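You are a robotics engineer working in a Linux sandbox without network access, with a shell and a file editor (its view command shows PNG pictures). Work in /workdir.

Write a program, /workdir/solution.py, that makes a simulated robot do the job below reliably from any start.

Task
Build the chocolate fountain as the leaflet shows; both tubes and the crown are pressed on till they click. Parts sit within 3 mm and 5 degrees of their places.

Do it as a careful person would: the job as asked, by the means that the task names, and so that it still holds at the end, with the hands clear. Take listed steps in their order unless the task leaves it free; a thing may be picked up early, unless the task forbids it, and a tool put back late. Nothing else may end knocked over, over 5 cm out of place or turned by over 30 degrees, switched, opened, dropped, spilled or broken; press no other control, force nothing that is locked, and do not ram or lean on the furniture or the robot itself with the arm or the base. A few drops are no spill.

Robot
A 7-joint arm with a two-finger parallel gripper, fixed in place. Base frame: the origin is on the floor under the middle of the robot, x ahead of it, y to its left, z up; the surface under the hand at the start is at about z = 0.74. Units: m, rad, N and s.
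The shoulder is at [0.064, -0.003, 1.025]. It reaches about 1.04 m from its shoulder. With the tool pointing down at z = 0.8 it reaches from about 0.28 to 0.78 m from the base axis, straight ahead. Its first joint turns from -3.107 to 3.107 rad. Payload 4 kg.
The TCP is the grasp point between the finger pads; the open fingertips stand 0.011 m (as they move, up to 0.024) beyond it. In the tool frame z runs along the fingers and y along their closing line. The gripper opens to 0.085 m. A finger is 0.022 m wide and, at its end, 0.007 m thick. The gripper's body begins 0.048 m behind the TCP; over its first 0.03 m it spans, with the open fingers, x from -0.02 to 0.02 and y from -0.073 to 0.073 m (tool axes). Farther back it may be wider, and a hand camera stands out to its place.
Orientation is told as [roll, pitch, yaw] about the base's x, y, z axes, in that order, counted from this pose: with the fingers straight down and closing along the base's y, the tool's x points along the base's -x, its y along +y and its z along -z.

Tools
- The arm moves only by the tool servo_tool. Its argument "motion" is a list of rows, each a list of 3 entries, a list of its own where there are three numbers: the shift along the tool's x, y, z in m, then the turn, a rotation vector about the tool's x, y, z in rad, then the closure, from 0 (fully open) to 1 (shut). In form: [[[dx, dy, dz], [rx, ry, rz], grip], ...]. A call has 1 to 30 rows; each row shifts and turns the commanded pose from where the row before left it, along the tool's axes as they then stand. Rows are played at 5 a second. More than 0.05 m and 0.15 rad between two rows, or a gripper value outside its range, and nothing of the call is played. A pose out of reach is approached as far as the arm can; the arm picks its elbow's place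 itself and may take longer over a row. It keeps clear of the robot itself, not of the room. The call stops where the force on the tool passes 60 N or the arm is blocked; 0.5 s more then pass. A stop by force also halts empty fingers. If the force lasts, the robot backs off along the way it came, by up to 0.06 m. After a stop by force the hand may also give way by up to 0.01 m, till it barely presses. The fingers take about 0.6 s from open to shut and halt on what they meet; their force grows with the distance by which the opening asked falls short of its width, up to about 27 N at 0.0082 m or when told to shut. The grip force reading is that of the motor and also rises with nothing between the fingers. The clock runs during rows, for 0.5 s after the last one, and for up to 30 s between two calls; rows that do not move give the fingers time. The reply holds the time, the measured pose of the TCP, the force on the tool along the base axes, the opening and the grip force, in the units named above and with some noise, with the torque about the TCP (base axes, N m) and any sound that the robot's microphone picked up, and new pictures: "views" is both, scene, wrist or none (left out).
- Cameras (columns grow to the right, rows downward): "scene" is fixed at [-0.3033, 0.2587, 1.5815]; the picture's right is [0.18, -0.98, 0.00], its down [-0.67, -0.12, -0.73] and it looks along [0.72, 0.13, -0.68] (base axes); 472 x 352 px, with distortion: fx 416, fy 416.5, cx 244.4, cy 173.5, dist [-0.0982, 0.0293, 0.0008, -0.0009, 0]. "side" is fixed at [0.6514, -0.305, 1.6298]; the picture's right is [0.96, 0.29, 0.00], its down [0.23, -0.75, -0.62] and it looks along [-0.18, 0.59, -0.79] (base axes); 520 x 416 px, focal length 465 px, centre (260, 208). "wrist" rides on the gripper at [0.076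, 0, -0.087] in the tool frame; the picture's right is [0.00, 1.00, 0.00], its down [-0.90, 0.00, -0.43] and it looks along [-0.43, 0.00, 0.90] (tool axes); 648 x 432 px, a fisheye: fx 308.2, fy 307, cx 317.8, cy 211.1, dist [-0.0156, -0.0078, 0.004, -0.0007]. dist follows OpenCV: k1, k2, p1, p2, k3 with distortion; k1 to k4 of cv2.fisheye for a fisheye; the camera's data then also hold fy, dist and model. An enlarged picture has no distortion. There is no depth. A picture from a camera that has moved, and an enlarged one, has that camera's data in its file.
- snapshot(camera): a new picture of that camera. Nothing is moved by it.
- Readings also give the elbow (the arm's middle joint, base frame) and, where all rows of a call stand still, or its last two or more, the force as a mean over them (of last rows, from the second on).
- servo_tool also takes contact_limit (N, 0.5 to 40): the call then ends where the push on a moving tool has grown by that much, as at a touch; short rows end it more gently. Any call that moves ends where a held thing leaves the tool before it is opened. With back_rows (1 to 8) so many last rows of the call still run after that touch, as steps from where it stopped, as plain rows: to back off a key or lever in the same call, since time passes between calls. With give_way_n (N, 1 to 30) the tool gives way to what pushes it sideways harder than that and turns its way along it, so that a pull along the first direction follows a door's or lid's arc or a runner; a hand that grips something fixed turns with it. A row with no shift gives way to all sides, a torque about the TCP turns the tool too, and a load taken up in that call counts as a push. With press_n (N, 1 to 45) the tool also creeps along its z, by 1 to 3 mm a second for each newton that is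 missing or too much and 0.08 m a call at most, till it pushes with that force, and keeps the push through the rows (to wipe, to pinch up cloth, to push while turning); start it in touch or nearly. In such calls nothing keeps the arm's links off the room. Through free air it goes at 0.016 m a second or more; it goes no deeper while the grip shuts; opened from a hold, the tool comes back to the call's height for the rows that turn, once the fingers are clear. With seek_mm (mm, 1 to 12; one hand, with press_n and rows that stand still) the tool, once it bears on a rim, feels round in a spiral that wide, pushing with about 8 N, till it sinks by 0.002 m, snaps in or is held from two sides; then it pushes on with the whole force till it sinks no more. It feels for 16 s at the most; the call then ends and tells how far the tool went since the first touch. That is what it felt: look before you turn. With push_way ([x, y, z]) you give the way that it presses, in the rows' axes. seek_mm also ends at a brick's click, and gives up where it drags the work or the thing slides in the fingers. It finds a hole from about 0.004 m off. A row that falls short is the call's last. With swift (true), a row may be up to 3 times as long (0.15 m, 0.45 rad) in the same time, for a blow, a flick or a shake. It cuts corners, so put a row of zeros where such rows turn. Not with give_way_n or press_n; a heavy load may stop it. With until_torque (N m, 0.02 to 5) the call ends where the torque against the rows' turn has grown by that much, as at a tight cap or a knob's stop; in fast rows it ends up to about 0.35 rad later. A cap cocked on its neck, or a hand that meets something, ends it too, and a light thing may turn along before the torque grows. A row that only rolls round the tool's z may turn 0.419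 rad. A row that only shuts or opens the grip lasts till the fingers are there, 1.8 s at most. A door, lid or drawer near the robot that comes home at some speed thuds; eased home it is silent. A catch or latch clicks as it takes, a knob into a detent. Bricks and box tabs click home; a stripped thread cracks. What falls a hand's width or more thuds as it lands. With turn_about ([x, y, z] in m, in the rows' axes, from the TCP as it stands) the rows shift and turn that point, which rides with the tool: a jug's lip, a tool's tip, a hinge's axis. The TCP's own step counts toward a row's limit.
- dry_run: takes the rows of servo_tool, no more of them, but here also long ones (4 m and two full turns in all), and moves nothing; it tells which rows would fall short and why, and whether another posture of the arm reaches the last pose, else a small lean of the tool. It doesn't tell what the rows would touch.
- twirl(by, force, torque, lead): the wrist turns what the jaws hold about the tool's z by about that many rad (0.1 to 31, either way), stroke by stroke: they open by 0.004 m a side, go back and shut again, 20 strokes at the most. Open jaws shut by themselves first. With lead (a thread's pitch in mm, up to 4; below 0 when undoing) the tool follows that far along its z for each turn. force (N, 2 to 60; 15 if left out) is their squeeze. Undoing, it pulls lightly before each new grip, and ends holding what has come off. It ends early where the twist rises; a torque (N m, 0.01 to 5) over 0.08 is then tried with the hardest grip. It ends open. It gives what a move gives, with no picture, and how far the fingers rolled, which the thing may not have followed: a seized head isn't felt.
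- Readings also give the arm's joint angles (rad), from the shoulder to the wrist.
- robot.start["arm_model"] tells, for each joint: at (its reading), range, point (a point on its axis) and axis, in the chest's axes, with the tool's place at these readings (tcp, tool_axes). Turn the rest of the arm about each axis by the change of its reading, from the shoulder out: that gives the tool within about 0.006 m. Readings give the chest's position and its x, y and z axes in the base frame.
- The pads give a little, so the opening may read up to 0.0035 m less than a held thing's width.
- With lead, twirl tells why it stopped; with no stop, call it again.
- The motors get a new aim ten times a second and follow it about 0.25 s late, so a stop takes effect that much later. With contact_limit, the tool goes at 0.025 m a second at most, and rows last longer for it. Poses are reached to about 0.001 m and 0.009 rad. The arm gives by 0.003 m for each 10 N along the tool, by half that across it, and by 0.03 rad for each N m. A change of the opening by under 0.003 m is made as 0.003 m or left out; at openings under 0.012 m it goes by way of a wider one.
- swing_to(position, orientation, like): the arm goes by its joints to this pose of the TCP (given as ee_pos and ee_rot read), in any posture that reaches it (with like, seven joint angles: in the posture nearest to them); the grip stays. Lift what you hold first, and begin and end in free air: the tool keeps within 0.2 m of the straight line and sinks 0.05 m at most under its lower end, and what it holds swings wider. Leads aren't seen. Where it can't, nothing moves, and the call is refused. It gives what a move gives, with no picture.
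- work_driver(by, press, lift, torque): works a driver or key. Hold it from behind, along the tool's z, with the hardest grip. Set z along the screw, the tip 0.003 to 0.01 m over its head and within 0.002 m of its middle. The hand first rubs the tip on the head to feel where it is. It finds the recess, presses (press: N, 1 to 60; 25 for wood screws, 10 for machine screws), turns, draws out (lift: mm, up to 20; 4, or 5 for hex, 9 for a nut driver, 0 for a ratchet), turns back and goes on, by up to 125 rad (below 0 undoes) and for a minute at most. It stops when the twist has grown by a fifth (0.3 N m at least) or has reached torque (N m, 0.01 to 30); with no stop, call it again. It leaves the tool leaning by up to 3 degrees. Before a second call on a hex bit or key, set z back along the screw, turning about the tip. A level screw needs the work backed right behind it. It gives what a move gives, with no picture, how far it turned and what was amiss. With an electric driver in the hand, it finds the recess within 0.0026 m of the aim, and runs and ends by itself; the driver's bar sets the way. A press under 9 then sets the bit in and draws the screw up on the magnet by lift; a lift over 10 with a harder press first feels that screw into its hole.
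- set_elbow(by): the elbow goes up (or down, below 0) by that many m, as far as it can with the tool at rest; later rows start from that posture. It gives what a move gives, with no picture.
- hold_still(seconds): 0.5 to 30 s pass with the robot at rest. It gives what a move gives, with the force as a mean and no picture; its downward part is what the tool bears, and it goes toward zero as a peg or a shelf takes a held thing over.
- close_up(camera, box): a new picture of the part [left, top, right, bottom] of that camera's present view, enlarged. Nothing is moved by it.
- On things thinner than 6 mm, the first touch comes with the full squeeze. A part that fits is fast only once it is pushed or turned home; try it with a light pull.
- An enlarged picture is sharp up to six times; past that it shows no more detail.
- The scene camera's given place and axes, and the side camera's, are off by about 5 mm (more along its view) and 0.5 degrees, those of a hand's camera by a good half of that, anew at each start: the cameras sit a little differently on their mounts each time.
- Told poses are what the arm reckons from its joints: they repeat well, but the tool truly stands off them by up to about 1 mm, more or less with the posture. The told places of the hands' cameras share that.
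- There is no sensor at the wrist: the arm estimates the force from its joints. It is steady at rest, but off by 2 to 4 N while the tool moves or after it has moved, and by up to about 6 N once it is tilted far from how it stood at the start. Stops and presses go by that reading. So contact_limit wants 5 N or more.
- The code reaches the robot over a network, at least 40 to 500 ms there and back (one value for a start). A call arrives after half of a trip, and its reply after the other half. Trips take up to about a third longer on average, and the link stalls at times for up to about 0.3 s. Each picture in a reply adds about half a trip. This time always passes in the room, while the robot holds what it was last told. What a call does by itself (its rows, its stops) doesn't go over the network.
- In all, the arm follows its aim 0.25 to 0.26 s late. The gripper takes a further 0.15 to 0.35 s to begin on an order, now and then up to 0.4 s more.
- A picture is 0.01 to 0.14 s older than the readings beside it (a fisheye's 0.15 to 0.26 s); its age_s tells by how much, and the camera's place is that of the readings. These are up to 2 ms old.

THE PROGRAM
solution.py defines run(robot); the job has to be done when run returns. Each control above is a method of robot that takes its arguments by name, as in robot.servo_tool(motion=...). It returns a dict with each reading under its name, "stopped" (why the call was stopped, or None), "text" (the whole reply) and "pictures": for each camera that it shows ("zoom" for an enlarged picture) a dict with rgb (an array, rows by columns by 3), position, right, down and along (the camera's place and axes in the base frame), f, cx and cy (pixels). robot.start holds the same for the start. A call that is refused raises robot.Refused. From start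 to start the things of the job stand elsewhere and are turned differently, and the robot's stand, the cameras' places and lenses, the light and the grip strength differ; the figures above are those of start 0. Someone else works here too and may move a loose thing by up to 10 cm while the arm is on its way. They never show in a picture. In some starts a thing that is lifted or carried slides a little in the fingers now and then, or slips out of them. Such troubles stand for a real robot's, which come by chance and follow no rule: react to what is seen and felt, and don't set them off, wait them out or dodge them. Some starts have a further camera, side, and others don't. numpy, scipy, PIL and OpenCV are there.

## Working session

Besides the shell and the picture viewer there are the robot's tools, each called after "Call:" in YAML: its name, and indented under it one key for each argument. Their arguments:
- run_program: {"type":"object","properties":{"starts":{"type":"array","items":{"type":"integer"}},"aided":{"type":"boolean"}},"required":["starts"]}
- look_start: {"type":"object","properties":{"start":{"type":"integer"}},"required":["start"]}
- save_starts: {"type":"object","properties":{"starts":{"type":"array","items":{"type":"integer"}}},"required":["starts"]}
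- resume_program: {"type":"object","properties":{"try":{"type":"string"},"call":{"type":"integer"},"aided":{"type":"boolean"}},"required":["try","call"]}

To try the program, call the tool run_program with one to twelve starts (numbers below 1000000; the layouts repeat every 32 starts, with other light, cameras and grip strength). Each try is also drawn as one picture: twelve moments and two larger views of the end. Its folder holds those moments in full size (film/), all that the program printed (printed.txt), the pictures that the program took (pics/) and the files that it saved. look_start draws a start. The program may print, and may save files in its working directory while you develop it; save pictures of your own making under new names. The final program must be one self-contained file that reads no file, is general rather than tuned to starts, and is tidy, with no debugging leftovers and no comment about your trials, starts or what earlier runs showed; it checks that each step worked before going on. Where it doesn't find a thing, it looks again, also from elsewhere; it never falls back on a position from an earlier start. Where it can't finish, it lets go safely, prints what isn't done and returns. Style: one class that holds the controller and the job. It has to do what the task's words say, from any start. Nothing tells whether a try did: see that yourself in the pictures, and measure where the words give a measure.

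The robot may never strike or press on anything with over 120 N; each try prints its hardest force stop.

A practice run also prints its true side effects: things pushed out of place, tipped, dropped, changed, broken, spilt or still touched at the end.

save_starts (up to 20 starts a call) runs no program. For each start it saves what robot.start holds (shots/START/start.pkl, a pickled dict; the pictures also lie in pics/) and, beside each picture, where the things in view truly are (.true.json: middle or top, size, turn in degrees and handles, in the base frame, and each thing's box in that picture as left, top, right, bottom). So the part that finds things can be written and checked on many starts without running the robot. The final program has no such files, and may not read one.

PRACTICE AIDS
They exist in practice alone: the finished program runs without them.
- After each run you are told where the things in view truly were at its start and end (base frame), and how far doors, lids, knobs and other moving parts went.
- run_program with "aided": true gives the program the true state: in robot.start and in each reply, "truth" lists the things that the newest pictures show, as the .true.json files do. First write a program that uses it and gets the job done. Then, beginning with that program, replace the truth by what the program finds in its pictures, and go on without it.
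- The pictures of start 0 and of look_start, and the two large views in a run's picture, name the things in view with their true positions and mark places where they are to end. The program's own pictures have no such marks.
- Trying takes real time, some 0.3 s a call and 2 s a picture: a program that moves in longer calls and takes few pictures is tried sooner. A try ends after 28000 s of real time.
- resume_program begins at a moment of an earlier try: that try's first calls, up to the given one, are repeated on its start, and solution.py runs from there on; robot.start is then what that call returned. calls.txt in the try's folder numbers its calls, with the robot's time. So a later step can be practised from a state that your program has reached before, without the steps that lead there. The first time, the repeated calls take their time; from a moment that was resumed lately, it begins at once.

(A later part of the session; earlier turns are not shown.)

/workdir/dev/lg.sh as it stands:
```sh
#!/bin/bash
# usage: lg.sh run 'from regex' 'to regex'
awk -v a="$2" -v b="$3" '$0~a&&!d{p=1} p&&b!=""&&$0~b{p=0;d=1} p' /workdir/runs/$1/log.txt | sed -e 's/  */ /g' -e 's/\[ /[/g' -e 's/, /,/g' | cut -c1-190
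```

Call:
run_program:
  starts: [5,11,13,18,20,21,23,24,25,26,29,31]
  aided: true

```text
start 5: the program ran to its end; ended at 615 s after 404 calls; force stops 0; side effects: none; picture: runs/024_start5/film.png
truly, at the start (base frame, m): fountain base middle [0.444, 0.351, 0.789], turned -44.0 degrees; steel basin middle [0.301, 0.494, 0.754], turned 50.0 degrees; white auger middle [0.15, 0.584, 0.814], turned -69.0 degrees; large tier middle [0.609, 0.231, 0.757], turned -159.0 degrees; medium tier middle [0.804, 0.135, 0.756], turned 98.0 degrees; small tier middle [0.419, 0.162, 0.754], turned 152.0 degrees; long tube middle [0.517, 0.092, 0.76], turned 70.0 degrees; stepped tube middle [0.545, 0.012, 0.76], turned -50.0 degrees; steel crown middle [0.336, 0.275, 0.752], turned -56.0 degrees
truly, at the end (base frame, m): fountain base middle [0.444, 0.351, 0.789], turned -44.0 degrees; steel basin middle [0.444, 0.351, 0.816], turned 25.0 degrees; white auger middle [0.444, 0.351, 0.888], turned -132.0 degrees; large tier middle [0.445, 0.351, 0.859], turned 67.0 degrees; medium tier middle [0.444, 0.352, 0.895], turned 148.0 degrees; small tier middle [0.444, 0.352, 0.928], turned 179.0 degrees; long tube middle [0.444, 0.351, 0.855], turned 165.0 degrees; stepped tube middle [0.444, 0.351, 0.927], turned -112.0 degrees; steel crown middle [0.444, 0.351, 0.964], turned 153.0 degrees
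Mishap: the medium tier slipped out of the fingers.
The fountain is built.

start 11: the program ran to its end; ended at 585 s after 425 calls; force stops 0; side effects: none; picture: runs/024_start11/film.png
truly, at the start (base frame, m): fountain base middle [0.387, 0.51, 0.789], turned -43.0 degrees; steel basin middle [0.29, 0.687, 0.754], turned -44.0 degrees; white auger middle [0.096, 0.624, 0.814], turned -33.0 degrees; large tier middle [0.646, 0.455, 0.757], turned -57.0 degrees; medium tier middle [0.764, 0.316, 0.756], turned 75.0 degrees; small tier middle [0.536, 0.273, 0.754], turned -74.0 degrees; long tube middle [0.431, 0.341, 0.76], turned -148.0 degrees; stepped tube middle [0.617, 0.19, 0.76], turned 41.0 degrees; steel crown middle [0.255, 0.45, 0.752], turned -99.0 degrees
truly, at the end (base frame, m): fountain base middle [0.387, 0.51, 0.789], turned -43.0 degrees; steel basin middle [0.388, 0.51, 0.816], turned -49.0 degrees; white auger middle [0.387, 0.51, 0.888], turned -42.0 degrees; large tier middle [0.388, 0.51, 0.859], turned -7.0 degrees; medium tier middle [0.388, 0.511, 0.895], turned 122.0 degrees; small tier middle [0.387, 0.51, 0.928], turned -44.0 degrees; long tube middle [0.388, 0.51, 0.855], turned 169.0 degrees; stepped tube middle [0.388, 0.51, 0.927], turned 177.0 degrees; steel crown middle [0.388, 0.51, 0.964], turned -109.0 degrees
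Mishap: the crown slipped out of the fingers.
The fountain is built.

start 13: the program ran to its end; ended at 634 s after 379 calls; force stops 0; side effects: none; picture: runs/024_start13/film.png
truly, at the start (base frame, m): fountain base middle [0.45, 0.416, 0.789], turned -52.0 degrees; steel basin middle [0.292, 0.566, 0.754], turned -47.0 degrees; white auger middle [0.191, 0.679, 0.814], turned -34.0 degrees; large tier middle [0.637, 0.361, 0.757], turned -51.0 degrees; medium tier middle [0.754, 0.237, 0.756], turned 50.0 degrees; small tier middle [0.592, 0.198, 0.754], turned -30.0 degrees; long tube middle [0.363, 0.294, 0.76], turned 94.0 degrees; stepped tube middle [0.681, 0.12, 0.76], turned -74.0 degrees; steel crown middle [0.179, 0.48, 0.752], turned -47.0 degrees
truly, at the end (base frame, m): fountain base middle [0.45, 0.416, 0.789], turned -52.0 degrees; steel basin middle [0.45, 0.416, 0.816], turned -67.0 degrees; white auger middle [0.45, 0.416, 0.888], turned -52.0 degrees; large tier middle [0.45, 0.416, 0.859], turned -43.0 degrees; medium tier middle [0.449, 0.415, 0.895], turned -131.0 degrees; small tier middle [0.45, 0.415, 0.928], turned -1.0 degrees; long tube middle [0.45, 0.416, 0.855], turned -72.0 degrees; stepped tube middle [0.45, 0.416, 0.927], turned 151.0 degrees; steel crown middle [0.45, 0.416, 0.964], turned -79.0 degrees
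The fountain is built.

start 18: the program ran to its end; ended at 562 s after 390 calls; force stops 0; side effects: none; picture: runs/024_start18/film.png
truly, at the start (base frame, m): fountain base middle [0.326, 0.219, 0.789], turned -146.0 degrees; steel basin middle [0.28, 0.455, 0.754], turned -41.0 degrees; white auger middle [0.119, 0.551, 0.814], turned -30.0 degrees; large tier middle [0.519, 0.139, 0.757], turned -34.0 degrees; medium tier middle [0.718, 0.339, 0.756], turned -150.0 degrees; small tier middle [0.561, -0.025, 0.754], turned 141.0 degrees; long tube middle [0.449, 0.341, 0.76], turned -6.0 degrees; stepped tube middle [0.734, 0.111, 0.76], turned -132.0 degrees; steel crown middle [0.171, 0.335, 0.752], turned -3.0 degrees; auger stand middle [0.119, 0.551, 0.752], turned -30.0 degrees; fountain leaflet middle [0.495, 0.629, 0.873], turned -33.0 degrees
truly, at the end (base frame, m): fountain base middle [0.259, 0.261, 0.789], turned -150.0 degrees; steel basin middle [0.26, 0.262, 0.816], turned -52.0 degrees; white auger middle [0.259, 0.261, 0.888], turned -60.0 degrees; large tier middle [0.26, 0.261, 0.859], turned 6.0 degrees; medium tier middle [0.26, 0.261, 0.895], turned -89.0 degrees; small tier middle [0.26, 0.262, 0.928], turned -169.0 degrees; long tube middle [0.26, 0.261, 0.855], turned -60.0 degrees; stepped tube middle [0.26, 0.261, 0.927], turned -49.0 degrees; steel crown middle [0.26, 0.261, 0.964], turned -72.0 degrees
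Mishap: the base is no longer where it was.
The fountain is built.

start 20: the program ran to its end; ended at 903 s after 522 calls; force stops 0; side effects: none; picture: runs/024_start20/film.png
truly, at the start (base frame, m): fountain base middle [0.532, 0.414, 0.789], turned -53.0 degrees; steel basin middle [0.344, 0.527, 0.754], turned -35.0 degrees; white auger middle [0.178, 0.61, 0.814], turned -51.0 degrees; large tier middle [0.669, 0.32, 0.757], turned 137.0 degrees; medium tier middle [0.721, 0.144, 0.756], turned 111.0 degrees; small tier middle [0.424, 0.282, 0.754], turned -15.0 degrees; long tube middle [0.842, 0.285, 0.76], turned -172.0 degrees; stepped tube middle [0.608, 0.071, 0.76], turned -62.0 degrees; steel crown middle [0.538, 0.196, 0.752], turned 126.0 degrees; auger stand middle [0.178, 0.61, 0.752], turned -51.0 degrees
truly, at the end (base frame, m): fountain base middle [0.532, 0.414, 0.789], turned -53.0 degrees; steel basin middle [0.533, 0.414, 0.816], turned -57.0 degrees; white auger middle [0.532, 0.414, 0.888], turned -53.0 degrees; large tier middle [0.533, 0.414, 0.859], turned 163.0 degrees; medium tier middle [0.533, 0.414, 0.895], turned 134.0 degrees; small tier middle [0.533, 0.414, 0.928], turned -64.0 degrees; long tube middle [0.533, 0.414, 0.855], turned -73.0 degrees; stepped tube middle [0.533, 0.414, 0.927], turned -66.0 degrees; steel crown middle [0.533, 0.414, 0.964], turned 142.0 degrees; fountain leaflet middle [0.537, 0.776, 0.873], turned -49.0 degrees
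Mishap: the medium tier caught on the fountain.
Mishap: the medium tier cannot be seated with this grip.
Mishap: the small tier is no longer where it was.
The fountain is built.

start 21: the program ran to its end; ended at 677 s after 463 calls; force stops 0; side effects: none; picture: runs/024_start21/film.png
truly, at the start (base frame, m): fountain base middle [0.511, 0.393, 0.789], turned -38.0 degrees; steel basin middle [0.342, 0.528, 0.754], turned -46.0 degrees; white auger middle [0.119, 0.569, 0.814], turned -65.0 degrees; large tier middle [0.754, 0.278, 0.757], turned -108.0 degrees; medium tier middle [0.556, 0.102, 0.756], turned -38.0 degrees; small tier middle [0.471, 0.235, 0.754], turned -133.0 degrees; long tube middle [0.711, -0.037, 0.76], turned 85.0 degrees; stepped tube middle [0.816, 0.078, 0.76], turned -176.0 degrees; steel crown middle [0.358, 0.33, 0.752], turned 4.0 degrees
truly, at the end (base frame, m): fountain base middle [0.511, 0.393, 0.789], turned -38.0 degrees; steel basin middle [0.511, 0.393, 0.816], turned -65.0 degrees; white auger middle [0.511, 0.393, 0.888], turned -128.0 degrees; large tier middle [0.512, 0.393, 0.859], turned 43.0 degrees; medium tier middle [0.512, 0.394, 0.895], turned -175.0 degrees; small tier middle [0.511, 0.393, 0.928], turned -125.0 degrees; long tube middle [0.511, 0.393, 0.855], turned -69.0 degrees; stepped tube middle [0.511, 0.393, 0.927], turned -168.0 degrees; steel crown middle [0.511, 0.393, 0.964], turned 47.0 degrees; fountain leaflet middle [0.514, 0.716, 0.873], turned -50.0 degrees
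Mishap: the basin slipped out of the fingers.
Mishap: the stepped tube slipped out of the fingers.
The fountain is built.

start 23: the program ran to its end; ended at 573 s after 413 calls; force stops 0; side effects: none; picture: runs/024_start23/film.png
truly, at the start (base frame, m): fountain base middle [0.316, 0.413, 0.789], turned -40.0 degrees; steel basin middle [0.186, 0.544, 0.754], turned -46.0 degrees; white auger middle [-0.006, 0.503, 0.814], turned -76.0 degrees; large tier middle [0.441, 0.308, 0.757], turned -42.0 degrees; medium tier middle [0.647, 0.131, 0.756], turned 38.0 degrees; small tier middle [0.525, 0.022, 0.754], turned -124.0 degrees; long tube middle [0.573, 0.222, 0.76], turned 21.0 degrees; stepped tube middle [0.65, 0.393, 0.76], turned 27.0 degrees; steel crown middle [0.183, 0.319, 0.752], turned -24.0 degrees
truly, at the end (base frame, m): fountain base middle [0.316, 0.413, 0.789], turned -40.0 degrees; steel basin middle [0.317, 0.413, 0.816], turned -68.0 degrees; white auger middle [0.316, 0.413, 0.888], turned -135.0 degrees; large tier middle [0.317, 0.412, 0.859], turned 147.0 degrees; medium tier middle [0.316, 0.413, 0.895], turned -105.0 degrees; small tier middle [0.317, 0.412, 0.928], turned -70.0 degrees; long tube middle [0.317, 0.412, 0.855], turned -59.0 degrees; stepped tube middle [0.317, 0.412, 0.927], turned 166.0 degrees; steel crown middle [0.317, 0.412, 0.964], turned -175.0 degrees
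Mishap: the basin slipped out of the fingers.
The fountain is built.

start 24: the program ran to its end; ended at 525 s after 366 calls; force stops 0; side effects: none; picture: runs/024_start24/film.png
truly, at the start (base frame, m): fountain base middle [0.329, 0.462, 0.789], turned -43.0 degrees; steel basin middle [0.183, 0.591, 0.754], turned -38.0 degrees; white auger middle [0.053, 0.699, 0.814], turned -32.0 degrees; large tier middle [0.567, 0.402, 0.757], turned -99.0 degrees; medium tier middle [0.685, 0.209, 0.756], turned -35.0 degrees; small tier middle [0.342, 0.222, 0.754], turned 156.0 degrees; long tube middle [0.568, 0.136, 0.76], turned 0.0 degrees; stepped tube middle [0.471, 0.197, 0.76], turned 174.0 degrees; steel crown middle [0.023, 0.539, 0.752], turned -132.0 degrees
truly, at the end (base frame, m): fountain base middle [0.329, 0.462, 0.789], turned -43.0 degrees; steel basin middle [0.329, 0.462, 0.816], turned -58.0 degrees; white auger middle [0.329, 0.462, 0.888], turned -43.0 degrees; large tier middle [0.329, 0.462, 0.859], turned 67.0 degrees; medium tier middle [0.329, 0.461, 0.895], turned 169.0 degrees; small tier middle [0.33, 0.462, 0.928], turned 172.0 degrees; long tube middle [0.329, 0.462, 0.855], turned -53.0 degrees; stepped tube middle [0.329, 0.462, 0.927], turned -60.0 degrees; steel crown middle [0.329, 0.462, 0.964], turned -167.0 degrees; fountain leaflet middle [0.356, 0.798, 0.873], turned -38.0 degrees
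The fountain is built.

start 25: the program ran to its end; ended at 672 s after 409 calls; force stops 0; side effects: none; picture: runs/024_start25/film.png
truly, at the start (base frame, m): fountain base middle [0.479, 0.475, 0.789], turned -47.0 degrees; steel basin middle [0.356, 0.614, 0.754], turned -42.0 degrees; white auger middle [0.179, 0.649, 0.814], turned -48.0 degrees; large tier middle [0.68, 0.42, 0.757], turned -163.0 degrees; medium tier middle [0.783, 0.287, 0.756], turned -151.0 degrees; small tier middle [0.398, 0.317, 0.754], turned 3.0 degrees; long tube middle [0.53, 0.188, 0.76], turned -3.0 degrees; stepped tube middle [0.594, 0.292, 0.76], turned 38.0 degrees; steel crown middle [0.222, 0.545, 0.752], turned -15.0 degrees
truly, at the end (base frame, m): fountain base middle [0.479, 0.475, 0.789], turned -47.0 degrees; steel basin middle [0.479, 0.476, 0.816], turned -53.0 degrees; white auger middle [0.479, 0.475, 0.888], turned -47.0 degrees; large tier middle [0.479, 0.476, 0.859], turned -129.0 degrees; medium tier middle [0.479, 0.476, 0.895], turned -106.0 degrees; small tier middle [0.479, 0.475, 0.928], turned 7.0 degrees; long tube middle [0.479, 0.476, 0.855], turned -67.0 degrees; stepped tube middle [0.479, 0.476, 0.927], turned 21.0 degrees; steel crown middle [0.479, 0.476, 0.964], turned -40.0 degrees; fountain leaflet middle [0.538, 0.81, 0.873], turned -33.0 degrees
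Mishap: the arm was stopped on its way.
Mishap: the basin is no longer where it was.
The fountain is built.

start 26: the program ran to its end; ended at 637 s after 441 calls; force stops 0; side effects: none; picture: runs/024_start26/film.png
truly, at the start (base frame, m): fountain base middle [0.506, 0.4, 0.789], turned -46.0 degrees; steel basin middle [0.382, 0.555, 0.754], turned -54.0 degrees; white auger middle [0.196, 0.587, 0.814], turned -56.0 degrees; large tier middle [0.649, 0.257, 0.757], turned 43.0 degrees; medium tier middle [0.606, 0.103, 0.756], turned 130.0 degrees; small tier middle [0.833, 0.324, 0.754], turned -148.0 degrees; long tube middle [0.882, 0.142, 0.76], turned 84.0 degrees; stepped tube middle [0.428, 0.252, 0.76], turned -60.0 degrees; steel crown middle [0.331, 0.34, 0.752], turned -174.0 degrees
truly, at the end (base frame, m): fountain base middle [0.506, 0.401, 0.789], turned -46.0 degrees; steel basin middle [0.506, 0.401, 0.816], turned -73.0 degrees; white auger middle [0.506, 0.4, 0.888], turned -47.0 degrees; large tier middle [0.506, 0.4, 0.859], turned 83.0 degrees; medium tier middle [0.507, 0.401, 0.895], turned 166.0 degrees; small tier middle [0.507, 0.401, 0.928], turned -141.0 degrees; long tube middle [0.506, 0.401, 0.855], turned 113.0 degrees; stepped tube middle [0.506, 0.401, 0.927], turned 151.0 degrees; steel crown middle [0.506, 0.401, 0.964], turned 178.0 degrees
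Mishap: the long tube is no longer where it was.
Mishap: the crown slipped out of the fingers.
The fountain is built.

start 29: the program ran to its end; ended at 602 s after 407 calls; force stops 0; side effects: none; picture: runs/024_start29/film.png
truly, at the start (base frame, m): fountain base middle [0.455, 0.372, 0.789], turned -45.0 degrees; steel basin middle [0.304, 0.501, 0.754], turned -50.0 degrees; white auger middle [0.157, 0.597, 0.814], turned -45.0 degrees; large tier middle [0.658, 0.311, 0.757], turned 141.0 degrees; medium tier middle [0.847, 0.254, 0.756], turned 14.0 degrees; small tier middle [0.567, 0.127, 0.754], turned -129.0 degrees; long tube middle [0.344, 0.278, 0.76], turned 102.0 degrees; stepped tube middle [0.744, 0.027, 0.76], turned -145.0 degrees; steel crown middle [0.46, 0.168, 0.752], turned 46.0 degrees
truly, at the end (base frame, m): fountain base middle [0.455, 0.372, 0.789], turned -45.0 degrees; steel basin middle [0.456, 0.372, 0.816], turned -69.0 degrees; white auger middle [0.455, 0.372, 0.888], turned -48.0 degrees; large tier middle [0.456, 0.371, 0.859], turned 23.0 degrees; medium tier middle [0.455, 0.371, 0.895], turned 169.0 degrees; small tier middle [0.456, 0.371, 0.928], turned -93.0 degrees; long tube middle [0.456, 0.372, 0.855], turned -129.0 degrees; stepped tube middle [0.456, 0.372, 0.927], turned -67.0 degrees; steel crown middle [0.456, 0.372, 0.964], turned 70.0 degrees
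Mishap: the long tube is no longer where it was.
The fountain is built.

start 31: the program ran to its end; ended at 634 s after 403 calls; force stops 0; side effects: none; picture: runs/024_start31/film.png
truly, at the start (base frame, m): fountain base middle [0.502, 0.09, 0.789], turned -92.0 degrees; steel basin middle [0.532, 0.278, 0.754], turned -85.0 degrees; white auger middle [0.572, 0.47, 0.814], turned -58.0 degrees; large tier middle [0.637, -0.106, 0.757], turned -177.0 degrees; medium tier middle [0.516, -0.254, 0.756], turned 7.0 degrees; small tier middle [0.405, -0.08, 0.754], turned 180.0 degrees; long tube middle [0.369, -0.187, 0.76], turned 3.0 degrees; stepped tube middle [0.354, -0.266, 0.76], turned 137.0 degrees; steel crown middle [0.362, 0.067, 0.752], turned -25.0 degrees; auger stand middle [0.572, 0.47, 0.752], turned -58.0 degrees
truly, at the end (base frame, m): fountain base middle [0.502, 0.09, 0.789], turned -92.0 degrees; steel basin middle [0.502, 0.09, 0.816], turned -105.0 degrees; white auger middle [0.502, 0.09, 0.888], turned -92.0 degrees; large tier middle [0.502, 0.09, 0.859], turned 22.0 degrees; medium tier middle [0.502, 0.09, 0.895], turned -134.0 degrees; small tier middle [0.502, 0.09, 0.928], turned -162.0 degrees; long tube middle [0.502, 0.089, 0.855], turned 138.0 degrees; stepped tube middle [0.502, 0.089, 0.927], turned -109.0 degrees; steel crown middle [0.502, 0.089, 0.964], turned -176.0 degrees
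Mishap: the basin is no longer where it was.
The fountain is built.
```

```bash
cd /workdir && cat > dev/sum.sh <<'EOF'
#!/bin/bash
for d in /workdir/runs/$1_start*; do echo -n "${d##*start}: "; grep "HEARD\|EXC\|>press_on\|REFUSED\|>move_closer\|>put_down\|Traceback" $d/log.txt | sed -E -e 's/^ *#([0-9]+) .*HEARD (.*)/#\1:\2/' -e 's/^ *#([0-9]+) .*REFUSED.*/#\1:REF/' -e "s/.*EXC in (\w+) \w+\('(.*)'\)/[\1: \2]/" -e 's/^>+//' | tr '\n' ' '; echo; done
EOF
chmod +x dev/sum.sh; dev/sum.sh 024; for k in 5 11 21 23 26; do echo == $k; grep -B4 "slipped" runs/024_start$k/log.txt | grep -v "fit\[" | sed -e 's/  */ /g' | cut -c1-200; done
```

```text
11: #165:snap #257:snap [take: the crown slipped out of the fingers] #388:snap, pop press_on small tier #422:snap 
13: #173:snap #270:snap #374:snap 
18: #20:REF [calibrate: the base is no longer where it was] #184:snap #276:snap #385:snap, pop #386:snap 
20: move_closer long tube put_down  #201:snap #285:snap [seat: the medium tier caught on the fountain] put_down  [seat: the medium tier cannot be seated with this grip] [measure: the small tier is no longer where it was] #432:pop press_on small tier #449:snap #483:snap, pop press_on small tier #520:snap 
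21: [take: the basin slipped out of the fingers] #195:snap #250:thud [look_past_load: the stepped tube slipped out of the fingers] #304:snap #426:snap, pop press_on small tier #460:snap 
23: [take: the basin slipped out of the fingers] #189:snap #259:REF #291:snap #408:snap, pop #409:snap 
24: #163:snap #256:snap #336:REF #361:snap 
25: [survey: the arm was stopped on its way] #5:REF [measure: the basin is no longer where it was] #195:snap #296:snap #404:snap 
26: [measure: the long tube is no longer where it was] #177:snap #265:snap [look_past_load: the crown slipped out of the fingers] #410:snap, pop press_on small tier #439:snap 
29: [measure: the long tube is no longer where it was] #192:snap #292:snap #402:snap 
31: [measure: the basin is no longer where it was] #192:snap #286:snap #398:snap, pop #399:snap 
5: #155:snap #261:snap #282:thud [look_past_load: the medium tier slipped out of the fingers] #399:snap 
== 5
>>>find base
>>>look_past_load 
 #282 429.1 swing [ 0.48 1.04 -0.01 0.84 0.88 1.13 -1.74] dq0.02 -> p[811.0, 150.1, 933.9] f[0.4, -1.4, -0.6] gap 6.4 gf 2 STOP ing le HEARD thud
 TEXT moment: [0.07, -0.18, -0.22] | heard: thud | stopped: the held thing left the tool; the commanded pose is now the measured one
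 EXC in look_past_load RuntimeError('the medium tier slipped out of the fingers')
== 11
 #344 483.6 servo 4x d[0. 0. 0.] r0.0 -> p[255.5, 448.3, 775.0] f[-0.2, 0.3, 0.7] gap 51.2 gf 31 
 #345 485.0 servo 6x d[ 5.2 0. -59.8] r0.0 -> p[255.4, 448.6, 812.8] f[-0.1, 0.2, -0.2] gap 0.0 gf 8 STOP row 4: 
 TEXT moment: [-0.01, -0.2, -0.07] | stopped in row 4: the held thing left the tool; the commanded pose is now the measured one
 EXC in take RuntimeError('the crown slipped out of the fingers')
== 21
 #59 86.4 servo 4x d[0. 0. 0.] r0.0 -> p[340.6, 528.1, 770.3] f[0.0, -0.3, -1.6] gap 26.0 gf 31 
 #60 88.4 servo 6x d[ -0. 0. -60.] r0.0 -> p[340.8, 528.8, 830.6] f[-0.8, -0.6, 0.2] gap 0.0 gf 24 STOP row 6: 
 TEXT moment: [-0.01, 0.05, 0.04] | stopped in row 6: the held thing left the tool; the commanded pose is now the measured one
 EXC in take RuntimeError('the basin slipped out of the fingers')
--
>>>find base
>>>look_past_load 
 #250 367.6 swing [ 0.11 0.74 0. 1.06 0.03 0.63 -0.07] dq0.02 -> p[847.6, 79.9, 1027.0] f[3.0, -1.3, 1.5] gap 0.0 gf 25 STOP ing le HEARD thud
 TEXT moment: [0.03, 0.65, 0.16] | heard: thud | stopped: the held thing left the tool; the commanded pose is now the measured one
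 EXC in look_past_load RuntimeError('the stepped tube slipped out of the fingers')
== 23
 #55 80.1 servo 4x d[0. 0. 0.] r0.0 -> p[187.9, 544.5, 770.8] f[-0.7, 2.3, 0.9] gap 26.7 gf 33 
 #56 81.9 servo 6x d[ 0. 0. -60.] r0.0 -> p[187.7, 544.3, 830.7] f[-2.0, 1.9, -1.7] gap 0.0 gf 24 STOP row 6: 
 TEXT moment: [-0.1, -0.11, -0.06] | stopped in row 6: the held thing left the tool; the commanded pose is now the measured one
 EXC in take RuntimeError('the basin slipped out of the fingers')
== 26
>>>find base
>>>look_past_load 
 #368 539.2 swing [ 0.81 0.31 -0.04 1.89 -0.09 0.67 1.14] dq0.05 -> p[354.3, 358.9, 921.8] f[0.6, 0.1, 1.5] gap 34.3 gf 3 STOP ing le 
 TEXT moment: [-0.17, 0.25, -0.08] | stopped: the held thing left the tool; the commanded pose is now the measured one
 EXC in look_past_load RuntimeError('the crown slipped out of the fingers')
```

```bash
cd /workdir && dev/lg.sh 024_start20 'add medium' 'EXC' | grep -v "locate\]" | tail -n +4 | cut -c1-165 | awk 'NR<=48'; echo ...; for k in 23 24 25; do grep -B1 -A3 "REFUSED" runs/024_start$k/log.txt | sed -e 's/  */ /g' -e "s/it found.*'like'//" | cut -c1-170; done
```

```text
 #290 507.7 swing [0.21 0.43 0. 1.36 -0. 0.97 0. ] dq0.01 -> p[645.9,125.7,1050.7] f[0.4,0.2,-0.9] gap 56.0 gf 0 
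>>>search 
>>>find base medium tier
>>plan_take medium tier
 plan lean 45 gap 63 cpu 2.3
>>take medium tier
 #293 515.9 swing [-0. 0.8 0. 1.07 -0.39 1.2 1.01] dq0.01 -> p[689.1,104.0,932.8] f[-0.3,-1.4,1.1] gap 56.0 gf 0 
 #294 519.8 swing [-0.22 1.18 0. 0.78 -0.77 1.45 2. ] dq0.04 -> p[723.1,68.6,847.8] f[-0.4,0.6,0.2] gap 56.0 gf 0 
 #296 523.2 servo 4x d[0. 0. 0.] r0.0 -> p[723.1,68.8,847.9] f[-0.4,0.6,0.1] gap 64.1 gf 0 
>>>measure medium tier
 fit[measure] zoom medium tier score 0.55 n 207 at [720.5 142.4 754.8] moved [-2.5 -0.5 -0.7] tilt 0.0 az 0 yaw 0.0 ERR [-0.5 -1.6 -1.2] tilt 0 yaw 111.0 (#297)
 #298 526.8 servo cont=8 11x d[-1. -2.5 50.3] r0.0 -> p[720.4,103.9,811.2] f[1.5,-1.7,2.0] gap 64.1 gf 0 
>>>measure medium tier
 fit[measure] zoom medium tier score 0.55 n 202 at [720. 142.4 754.7] moved [-0.5 0. -0.8] tilt 0.0 az 0 yaw 0.0 ERR [-1. -1.6 -1.3] tilt 0 yaw 111.0 (#299)
 #300 530.1 servo cont=8 9x d[-0. -0.5 40. ] r0.0 -> p[719.3,132.3,782.7] f[1.1,-0.9,1.1] gap 64.1 gf 0 
 #301 531.2 servo 1x d[0.2 0.5 -0.3] r0.0 -> p[720.1,131.8,783.0] f[1.3,-0.9,0.6] gap 64.1 gf 0 
 #302 532.2 servo 1x d[0.3 -0.1 0.1] r0.0 -> p[720.3,131.8,783.5] f[1.1,-0.7,0.6] gap 64.1 gf 0 
 #303 533.3 servo 1x d[0. -0.2 0.4] r0.0 -> p[720.4,133.0,783.4] f[1.2,-1.1,0.0] gap 64.1 gf 0 
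 #304 534.3 servo 1x d[-0.5 -0.3 -0.3] r0.0 -> p[720.2,131.6,783.6] f[0.8,-0.5,-0.1] gap 64.1 gf 0 
 #305 535.4 servo 1x d[0.1 -0.2 0.5] r0.0 -> p[719.8,132.4,782.8] f[0.8,-0.9,0.1] gap 64.1 gf 0 
>>>measure medium tier
 fit[measure] zoom medium tier score 0.59 n 160 at [719.5 143.1 754.4] moved [-0.5 0.7 -1.1] tilt 0.0 az 0 yaw 0.0 ERR [-1.5 -0.9 -1.6] tilt 0 yaw 111.0 (#306)
 #307 538.2 servo 4x d[0. 0. 0.] r0.0 -> p[720.1,132.1,783.3] f[0.9,-0.7,-0.3] gap 45.9 gf 32 
 #308 540.5 servo 7x d[42.4 0. -42.4] r0.0 -> p[719.6,132.5,843.7] f[0.9,-0.4,-0.6] gap 45.9 gf 33 
>>>check_grip 
 grip change [0. -0.5 0.2] [0.1 -0.1 0.1]
 fit[check_grip] zoom medium tier score 0.54 n 157 at [718.5 143.6 814.6] moved [-0.5 3. -0.5] tilt 0.2 az 65 yaw 0.1 ERR [-0.5 -1.4 -1.4] tilt 0 yaw 109.0 (#309)
>>seat medium tier
>>>find base
>>>look_past_load 
 #310 543.3 swing [-0.15 0.9 -0.06 0.89 -0.76 1.32 1.97] dq0.03 -> p[745.1,127.3,998.7] f[0.0,-0.2,-0.5] gap 45.9 gf 32 
 #311 550.1 swing [0.53 0.68 -0.03 1.01 0. 1.43 0.03] dq0.02 -> p[557.4,305.6,1004.9] f[1.9,-2.2,-0.1] gap 45.9 gf 32 
 #312 557.0 swing [1.21 0.46 0. 1.14 0.76 1.54 -1.91] dq0.03 -> p[436.6,398.3,1170.6] f[1.5,-1.7,0.4] gap 45.9 gf 32 
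 #313 558.6 swing [1.21 0.7 0. 1.14 0.76 1.54 -1.91] dq0.04 -> p[444.2,417.8,1045.9] f[0.9,-0.2,1.4] gap 45.9 gf 32 
 fountain score 0.45 n 280 at [533.2 415.6 741.3] moved [-0.9 3.4 1.3] ERR [1.2 1.6]
>>>check_grip 
 grip change [0.3 1.8 -0.2] [0.1 0.2 0.1]
 fit[check_grip] zoom medium tier score 0.54 n 158 at [453.4 410.9 1017.5] moved [0.2 -2.4 0.3] tilt 0.4 az -168 yaw -122.9 ERR [-0.6 0.9 0.5] tilt 0 yaw -14.0 (#316
 #317 563.2 swing [1.09 0.8 0. 0.94 0.78 1.53 -1.75] dq0.02 -> p[524.4,422.2,1046.0] f[-0.3,-1.6,0.8] gap 45.9 gf 33 
>>>check_grip 
 grip change [0.2 -0.2 0. ] [0. -0.1 0. ]
 fit[check_grip] zoom medium tier score 0.60 n 158 at [533.5 415.5 1017.5] moved [0.3 0. 0.1] tilt 0.3 az -47 yaw -122.9 ERR [-0.5 0.5 1.5] tilt 1 yaw -14.0 (#319)
 #320 566.4 servo 1x d[-0.3 0.1 -0.1] r0.1 -> p[524.3,422.3,1046.1] f[-0.1,-1.7,1.1] gap 45.9 gf 32 
>>>pass_gate medium tier
 #321 570.8 servo cont=7 18x d[-60.9 -0.8 60.7] r0.0 -> p[523.4,421.9,959.5] f[-0.4,-1.0,1.4] gap 45.9 gf 33 
>>>>check_grip 
 grip change [7.1 0.4 6.5] [-0.1 20.4 -0.1]
 fit[check_grip] zoom medium tier score 0.53 n 174 at [535.9 412.6 930.4] moved [1. -1. -0.9] tilt 20.1 az 147 yaw -122.6 ERR [2.9 -1.4 0.4] tilt 1 yaw -14.0 (#322)
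...
 #258 354.4 swing [ 1.34 0.47 -0. 1.76 0.68 1.5 -1.38] dq0.02 -> p[318.7, 260.5, 1003.6] f[-3.2, 2.1, 0.3] gap 40.0 gf 33 
 #259 swing_to REFUSED : [1.685, 0.89, 0.0, 1.746, 1.364, 1.851, -2.758]} [1.356, 0.473, 0.017, 1.754, 0.677, 1.494, -1.37]
 #260 355.8 servo 4x d[19.8 -3.6 -5.4] r15.2 -> p[332.4, 273.4, 1013.8] f[-3.5, 0.8, 0.5] gap 40.0 gf 33 
 #261 357.1 servo 4x d[ 20.6 -12.3 -13.6] r16.0 -> p[339.4, 297.0, 1027.1] f[-3.2, 2.1, -2.4] gap 40.0 gf 33 
 #262 358.5 servo 4x d[ 19.6 -20.9 -21.2] r16.8 -> p[338.9, 329.5, 1039.7] f[-4.8, 2.5, -1.3] gap 40.0 gf 32 
>>take crown
 #336 swing_to REFUSED : [1.642, 0.713, 0.0, 1.424, 0.0, 1.004, -0.072]} [1.644, 0.115, 0.005, 1.798, -0.005, 0.843, 0.009]
 #337 489.2 servo 4x d[21.6 0.9 93.9] r11.1 -> p[23.1, 510.1, 968.8] f[0.5, 1.3, 0.0] gap 56.8 gf 0 
 #338 490.6 servo 4x d[ 16.7 -1.1 106. ] r11.3 -> p[21.5, 539.2, 865.2] f[-0.9, 0.9, -1.1] gap 56.8 gf 0 
 #340 493.6 servo 4x d[0. 0. 0.] r0.0 -> p[21.5, 539.2, 865.1] f[-0.3, 1.0, -1.2] gap 68.8 gf 0 
 #4 6.2 servo 4x d[0. 0. 0.] r0.0 -> p[4.6, 376.2, 1099.8] f[0.6, 0.7, -1.4] gap 0.0 gf 29 
 #5 swing_to REFUSED : [1.835, 0.624, 0.0, 0.85, 0.0, 1.493, -0.001]} [1.703, 0.161, -0.01, 1.51, 0.002, 1.471, 1.428]
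 #6 8.3 servo 4x d[19.7 46.2 -3.3] r15.1 -> p[-10.3, 423.5, 1103.5] f[0.3, 0.5, -3.6] gap 0.0 gf 29 
 #7 10.4 servo 4x d[34.4 35.9 0.9] r15.1 -> p[-30.4, 469.9, 1104.6] f[0.3, 0.1, -1.9] gap 0.0 gf 29 
 #8 12.1 servo 4x d[42.5 22.4 5.5] r15.1 -> p[-52.0, 513.2, 1103.1] f[-0.3, 0.4, -2.1] gap 0.0 gf 29 
```

```bash
cd /workdir && ls dev && wc -l dev/p*.py dev/tail.py && cat dev/make.py && cat dev/p1_geom.py dev/p2_parts.py
```

```text
base.py
bundle.py
d1.py
d2.py
d3.py
d4.py
d5.py
d6.py
d7.py
d8.py
dv.py
e1.py
e2.py
e3.py
e4.py
e5.py
e6.py
exp.py
exp2.py
geo.py
lg.sh
m3.py
m4.py
m5.py
m6.py
m_scene0.png
m_scene1.png
m_side0.png
m_side1.png
make.py
meas.pkl
meas.py
meas2.py
mont.py
o_017.png
o_018.png
o_023.png
o_024.png
o_029.png
o_035.png
o_040.png
o_041.png
o_046.png
o_047.png
o_052.png
o_057.png
o_062.png
o_067.png
o_072.png
o_077.png
o_082.png
o_088.png
o_093.png
o_098.png
p1_geom.py
p2_parts.py
p3_vision.py
p4_job.py
p4_old.py
p4_v2.py
pl1.py
pl2.py
pl3.py
pl_a.txt
pl_b.txt
sol.py
sum.sh
summ.py
summ.txt
summ2.py
t.png
t1.png
t2.png
tail.py
x1.py
   196 dev/p1_geom.py
    46 dev/p2_parts.py
   205 dev/p3_vision.py
   898 dev/p4_job.py
   653 dev/p4_old.py
   822 dev/p4_v2.py
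    33 dev/pl1.py
    15 dev/pl2.py
    13 dev/pl3.py
    94 dev/tail.py
  2975 total
import sys
s=''.join(open('/workdir/dev/'+f).read() for f in('p1_geom.py','p2_parts.py','p3_vision.py','p4_job.py'))
open('/workdir/dev/sol.py','w').write(s)
if len(sys.argv)>1:
    for f in sys.argv[1:]:
        if f!='final': s+='\n'+open('/workdir/dev/'+f).read()
    open('/workdir/solution.py','w').write(s)
"""Builds the chocolate fountain, finding every part with the hand camera."""
from types import SimpleNamespace

import cv2
import numpy as np
from scipy.ndimage import maximum_filter, maximum_filter1d, uniform_filter1d
from scipy.spatial.transform import Rotation

MM = 0.001
DEG = np.pi / 180
TABLE = 0.74
X, Y, Z = np.eye(3)


# ---------------------------------------------------------------- poses (4 x 4, may be stacked)

def shift(vector):
    vector = np.asarray(vector, float)
    pose = np.tile(np.eye(4), vector.shape[:-1] + (1, 1))
    pose[..., :3, 3] = vector
    return pose


def turn(axis, angle=1.0):
    vector = np.asarray(angle, float)[..., None] * axis
    pose = shift(0 * vector)
    pose[..., :3, :3] = Rotation.from_rotvec(vector.reshape(-1, 3)).as_matrix().reshape(vector.shape + (3,))
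    return pose


def carry(pose, points):
    return points @ np.swapaxes(pose[..., :3, :3], -1, -2) + pose[..., None, :3, 3]


def rotvec(pose):
    return Rotation.from_matrix(pose[:3, :3]).as_rotvec()


def twisted(pose, twist, pivot):
    """The pose turned by twist[3:] about the pivot and shifted by twist[:3]."""
    return shift(pivot + twist[:3]) @ turn(twist[3:]) @ shift(-pivot) @ pose


def norm(vectors):
    return np.linalg.norm(vectors, axis=-1)


inv = np.linalg.inv


# ---------------------------------------------------------------- shapes

def circle(radius, height, count):
    angle = np.arange(count) * 2 * np.pi / count
    return np.column_stack([radius * np.cos(angle), radius * np.sin(angle), np.full(count, height)])


def strand(points):
    """Edge samples (middles and directions) of a line through the points."""
    points = np.asarray(points, float)
    step = np.diff(points, axis=0)
    return np.hstack([points[:-1] + step / 2, step / norm(step)[:, None]])


def square(side, height, count):
    corners = circle(side / np.sqrt(2), height, 8)[[1, 3, 5, 7, 1]]
    return np.vstack([strand(np.linspace(a, b, count + 1)) for a, b in zip(corners, corners[1:])])


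def helix(radius, start, end, pitch):
    height = np.linspace(start, end, round(30 * (end - start) / pitch))
    angle = 2 * np.pi * (height - start) / pitch
    return strand(np.column_stack([radius * np.cos(angle), radius * np.sin(angle), height]))


def turned_cloud(profile):
    """Points all over the surface of a turned profile."""
    profile = np.array(profile, float)
    return np.vstack([circle(radius, height, 3 + int(radius / 1.4))
                      for a, b in zip(profile, np.roll(profile, -1, axis=0))
                      for radius, height in np.linspace(a, b, 1 + int(norm(b - a) / 9), endpoint=False)])


def sheet(corner, side, other_side, spacing):
    """Points all over a parallelogram."""
    along, across = (np.linspace(0 * X, way, 2 + int(norm(way) / spacing)) for way in np.array([side, other_side]))
    return (corner + along[:, None] + across).reshape(-1, 3)


def shape(name, profile=(), wires=(), cloud=None, flight=None, **facts):
    """A thing, from its turned (radius, height) profile, counter-clockwise, and its other edges, all in mm."""
    wires = [helix(*flight)] if flight else wires
    cloud = (turned_cloud(profile) if cloud is None else cloud) * MM
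    profile = np.reshape(profile, (-1, 2)) * MM
    step = np.roll(profile, -1, axis=0) - profile
    normal = np.column_stack([step[:, 1], -step[:, 0]]) / norm(step)[:, None]
    edges = [wire * [MM, MM, MM, 1, 1, 1] for wire in wires]
    lifts = [np.zeros((len(wire), 3)) for wire in wires]
    for (radius, height), after, before in zip(profile, normal, np.roll(normal, 1, axis=0)):
        if radius > 0 and after @ before < np.cos(20 * DEG):
            count = int(300 * np.sqrt(radius))
            edges.append(np.hstack([circle(radius, height, count), np.cross(Z, circle(1, 0, count))]))
            lifts.append(circle(*(after + before), count))
    return SimpleNamespace(name=name, profile=profile, step=step, normal=normal, edges=np.vstack(edges),
                           lifts=np.vstack(lifts), cloud=cloud, radius=norm(cloud[:, :2]).max(),
                           height=cloud[:, 2].max(), flight=flight, **facts)


def middle(part, pose):
    return pose[:3, 3] + pose[:3, 2] * part.height / 2


def clearance(part, pose):
    """How high the part's lowest point is over the table."""
    return carry(pose, part.cloud)[:, 2].min() - TABLE


def on_table(part, pose):
    return shift(-clearance(part, pose) * Z) @ pose


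def resting(part, place, tilt=0.0, yaw=0.0):
    """The pose of a part that lies on the table with its middle over the place."""
    return on_table(part, shift([*place[:2], 0]) @ turn(Z, yaw) @ turn(Y, tilt) @ shift(-part.height / 2 * Z))


def outline(part, pose, eye):
    """Points and directions of the edges that the part shows to the eye, its own cover aside."""
    eye = carry(inv(pose), eye[None])[0]
    edges, lifts = [part.edges], [part.lifts]
    for start, step, (out, up) in zip(part.profile, part.step, part.normal):
        graze = (start[0] - up * (eye[2] - start[1]) / max(out, 1e-6)) / max(np.hypot(*eye[:2]), 1e-6)
        count = int(norm(step) / 0.003)
        if out > 0.05 and abs(graze) < 1 and count:
            for angle in np.arctan2(eye[1], eye[0]) + np.arccos(graze) * np.array([-1, 1]):
                plane = np.array([[np.cos(angle), np.sin(angle), 0], Z])
                edges.append(strand(np.linspace(start, start + step, count + 1) @ plane))
                lifts.append(np.tile([out, up] @ plane, (count, 1)))
    edges, lifts = np.vstack(edges), np.vstack(lifts)
    edges = edges[~covered(part, edges[:, :3] + 1e-4 * lifts, eye)]
    return carry(pose, edges[:, :3]), edges[:, 3:] @ pose[:3, :3].T


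def covered(part, points, eye):
    """Which points (in the part's frame) the part hides from the eye."""
    ray = eye - points
    out, up = part.normal.T
    radius = (part.normal * part.profile).sum(axis=1) - up * points[:, 2:]
    growth = -up * ray[:, 2:]
    a = out ** 2 * (ray[:, :2] ** 2).sum(axis=1)[:, None] - growth ** 2
    b = out ** 2 * (points * ray)[:, :2].sum(axis=1)[:, None] - radius * growth
    c = out ** 2 * (points[:, :2] ** 2).sum(axis=1)[:, None] - radius ** 2
    root = np.sqrt(np.maximum(b * b - a * c, 0))
    hidden = np.zeros(len(points), bool)
    for sign in (-1, 1):
        t = (sign * root - b) / np.where(np.abs(a) < 1e-15, 1e-15, a)
        hit = points[:, None] + t[..., None] * ray[:, None]
        offset = np.stack([norm(hit[..., :2]), hit[..., 2]], axis=-1) - part.profile
        along = (offset * part.step).sum(axis=-1) / norm(part.step) ** 2
        on_face = (np.abs((offset * part.normal).sum(axis=-1)) < 1e-6) & (along >= 0) & (along <= 1)
        hidden |= (on_face & (t > 0) & (t < 1)).any(axis=1)
    if part.flight:
        radius, start, end, pitch = np.array(part.flight) * MM
        path = points[:, None] + np.arange(0.001, 0.045, 0.002)[:, None] * (ray / norm(ray)[:, None])[:, None]
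        turns = (path[..., 2] - start) / pitch - np.unwrap(np.arctan2(path[..., 1], path[..., 0])) / (2 * np.pi)
        inside = (norm(path[..., :2]) < radius) & (path[..., 2] > start) & (path[..., 2] < end)
        hidden |= ((np.diff(np.floor(turns)) != 0) & inside[:, 1:]).any(axis=1)
    return hidden


def fingertip(gap):
    """How far the fingertips stand beyond the TCP."""
    return 0.024 - 0.013 * (gap / 0.085) ** 3.3


def hand_boxes(gap):
    """The hand as boxes (low and high corner) in the tool frame: three for each finger, then the body."""
    half, tip = gap / 2 / MM, fingertip(gap) / MM
    finger = np.array([[[-11, half, tip - 22], [11, half + 8, tip]],
                       [[-14, half, tip - 46], [14, half + 22, tip - 22]],
                       [[-20, min(half, 10 + half / 6), -48], [20, half + 40, tip - 46]]])
    body = [[[-20, -73, -100], [20, 73, -46]], [[-42, -42, -350], [42, 42, -78]],
            [[-58, -17, -128], [-36, 17, -87]], [[40, -15, -135], [100, 15, -85]],
            [[20, -46, -175], [83, 46, -135]]]
    return np.vstack([finger, np.sort(finger * [1, -1, 1], axis=1), body]) * MM


def box_corners(boxes):
    return np.stack([boxes[:, pick, [0, 1, 2]] for pick in np.ndindex(2, 2, 2)], axis=1)


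def behind(boxes, points, eye):
    """Which points the boxes hide from the eye."""
    t = (boxes[:, None] - eye) / (points - eye + 1e-12)[None, :, None]
    enter, leave = t.min(axis=2).max(axis=-1), t.max(axis=2).min(axis=-1)
    return ((enter < leave) & (enter < 1) & (leave > 0)).any(axis=0)


# ---------------------------------------------------------------- the parts
# tint: the mix of log colours in which it stands out; ring: radius and height of its clearest circle;
# rests: the tilts at which it stays on the table; band: low end, high end and width of where it is gripped;
# seat: the height of its foot above the table in the finished fountain;
# gates: the heights over the seat at which a close fit begins on its way down.

def tier(name, radius, height, collar, seat, gate):
    dome = [(collar + (radius - collar) * t, (height - 12) * (1 - t * t)) for t in np.linspace(1, 0, 7)]
    profile = [(radius - 2, 0), *dome, (collar, height), (collar - 3.05, height), (collar - 3.05, height - 14)]
    return shape(name, profile, tint=None, ring=(collar - 1.5, height), rests=(0,),
                 band=(height - 10.5, height, 2 * collar), seat=seat, gates=(gate,), clicks=False)


RED, WOOD, CREAM = (1, -1, 0), (0.5, 0.5, -1), (0.6, 0.6, -0.7)
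BASE_TOP = 62 * MM
BASE = shape('base', [(0, 0), (72, 0), (69, 55.7), (62, 62), (10, 62), (10, 80), (8, 82), (0, 82)],
             cloud=turned_cloud([(0, 0), (75, 0), (69, 62), (10, 62), (10, 82), (5, 82), (5, 98), (0, 98)]),
             tint=RED, rests=(0,), seat=0)
PIN = shape('pin', [(0, 80), (10, 80), (8, 82), (0, 82)], wires=[square(7, 95, 8), square(4, 98, 6)])
STAND = shape('auger stand', wires=[square(70, 24, 16)], tint=WOOD, rests=(0,),
              cloud=np.vstack([sheet((-35, -35, height), 70 * X, 70 * Y, 9) for height in (0, 12, 24)]))
LEAFLET = shape('leaflet', wires=[strand(np.linspace((-96.5, -210, 0), (-96.5, 210, 0), 40))]
                + [strand(np.linspace((-96.5, y, 0), (0, y, 265), 25)) for y in (-210, 210)],
                cloud=np.vstack([sheet((x, -210, 0), 420 * Y, (-x, 0, 265), 15) for x in (-96.5, 96.5)]))
PEDESTAL = turned_cloud([(110, -250), (110, -110), (60, -110), (60, 70), (0, 70)])[::4] * MM
BASIN = shape('basin', [(10.5, 0), (62, 0), (86, 26), (86, 28), (82, 28), (60.3, 4), (13.5, 4), (13.5, 18.6),
                        (12.3, 20), (10.5, 20)],
              tint=None, ring=(84, 28), rests=(0,), band=(6.5, 18.6, 27), seat=62, gates=(20,), clicks=False)
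AUGER = shape('auger', [(0, 0), (8.5, 0), (8.5, 19), (4.5, 19), (4.5, 131), (3, 133), (0, 133)],
              flight=(12.6, 21.6, 117, 21),
              cloud=turned_cloud([(0, 0), (8.5, 0), (12.5, 20), (12.5, 118), (4.5, 118), (4.5, 133), (0, 133)]),
              tint=CREAM, rests=(90, 0), band=(122, 131, 9), seat=82, gates=(16,), clicks=False)
LONG_TUBE = shape('long tube', [(14, 0), (16.5, 0), (16.5, 52), (20.5, 52), (20.5, 56), (16.5, 56), (16.5, 96.5),
                                (15.3, 98), (14, 98)],
                  tint=RED, rests=(85.6, 0, 180), band=(58, 96, 33), seat=66, gates=(133, 16), clicks=True)
STEPPED_TUBE = shape('stepped tube', [(17, 0), (24, 0), (24, 4), (20, 4), (20, 35), (19, 36), (16.5, 36), (16.5, 68.5),
                                      (15.3, 70), (14, 70), (14, 12), (17, 12)],
                     tint=RED, rests=(96.6, 0, 180), band=(6, 35, 40), seat=152, gates=(35, 12), clicks=True)
CROWN = shape('crown', [(17, 0), (20, 0), (20, 12), (26, 22), (26, 24), (24, 24), (14, 14), (14, 10), (17, 10)],
              tint=None, ring=(25, 24), rests=(0,), band=(13, 24, 52), seat=212, gates=(10,), clicks=True)
LARGE_TIER = tier('large tier', 62, 34, 20, 102, 42)
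MEDIUM_TIER = tier('medium tier', 50, 31, 23.6, 139, 32)
SMALL_TIER = tier('small tier', 38, 28, 20, 174, 34)
STEPS = [BASIN, AUGER, LONG_TUBE, LARGE_TIER, STEPPED_TUBE, MEDIUM_TIER, SMALL_TIER, CROWN]
```

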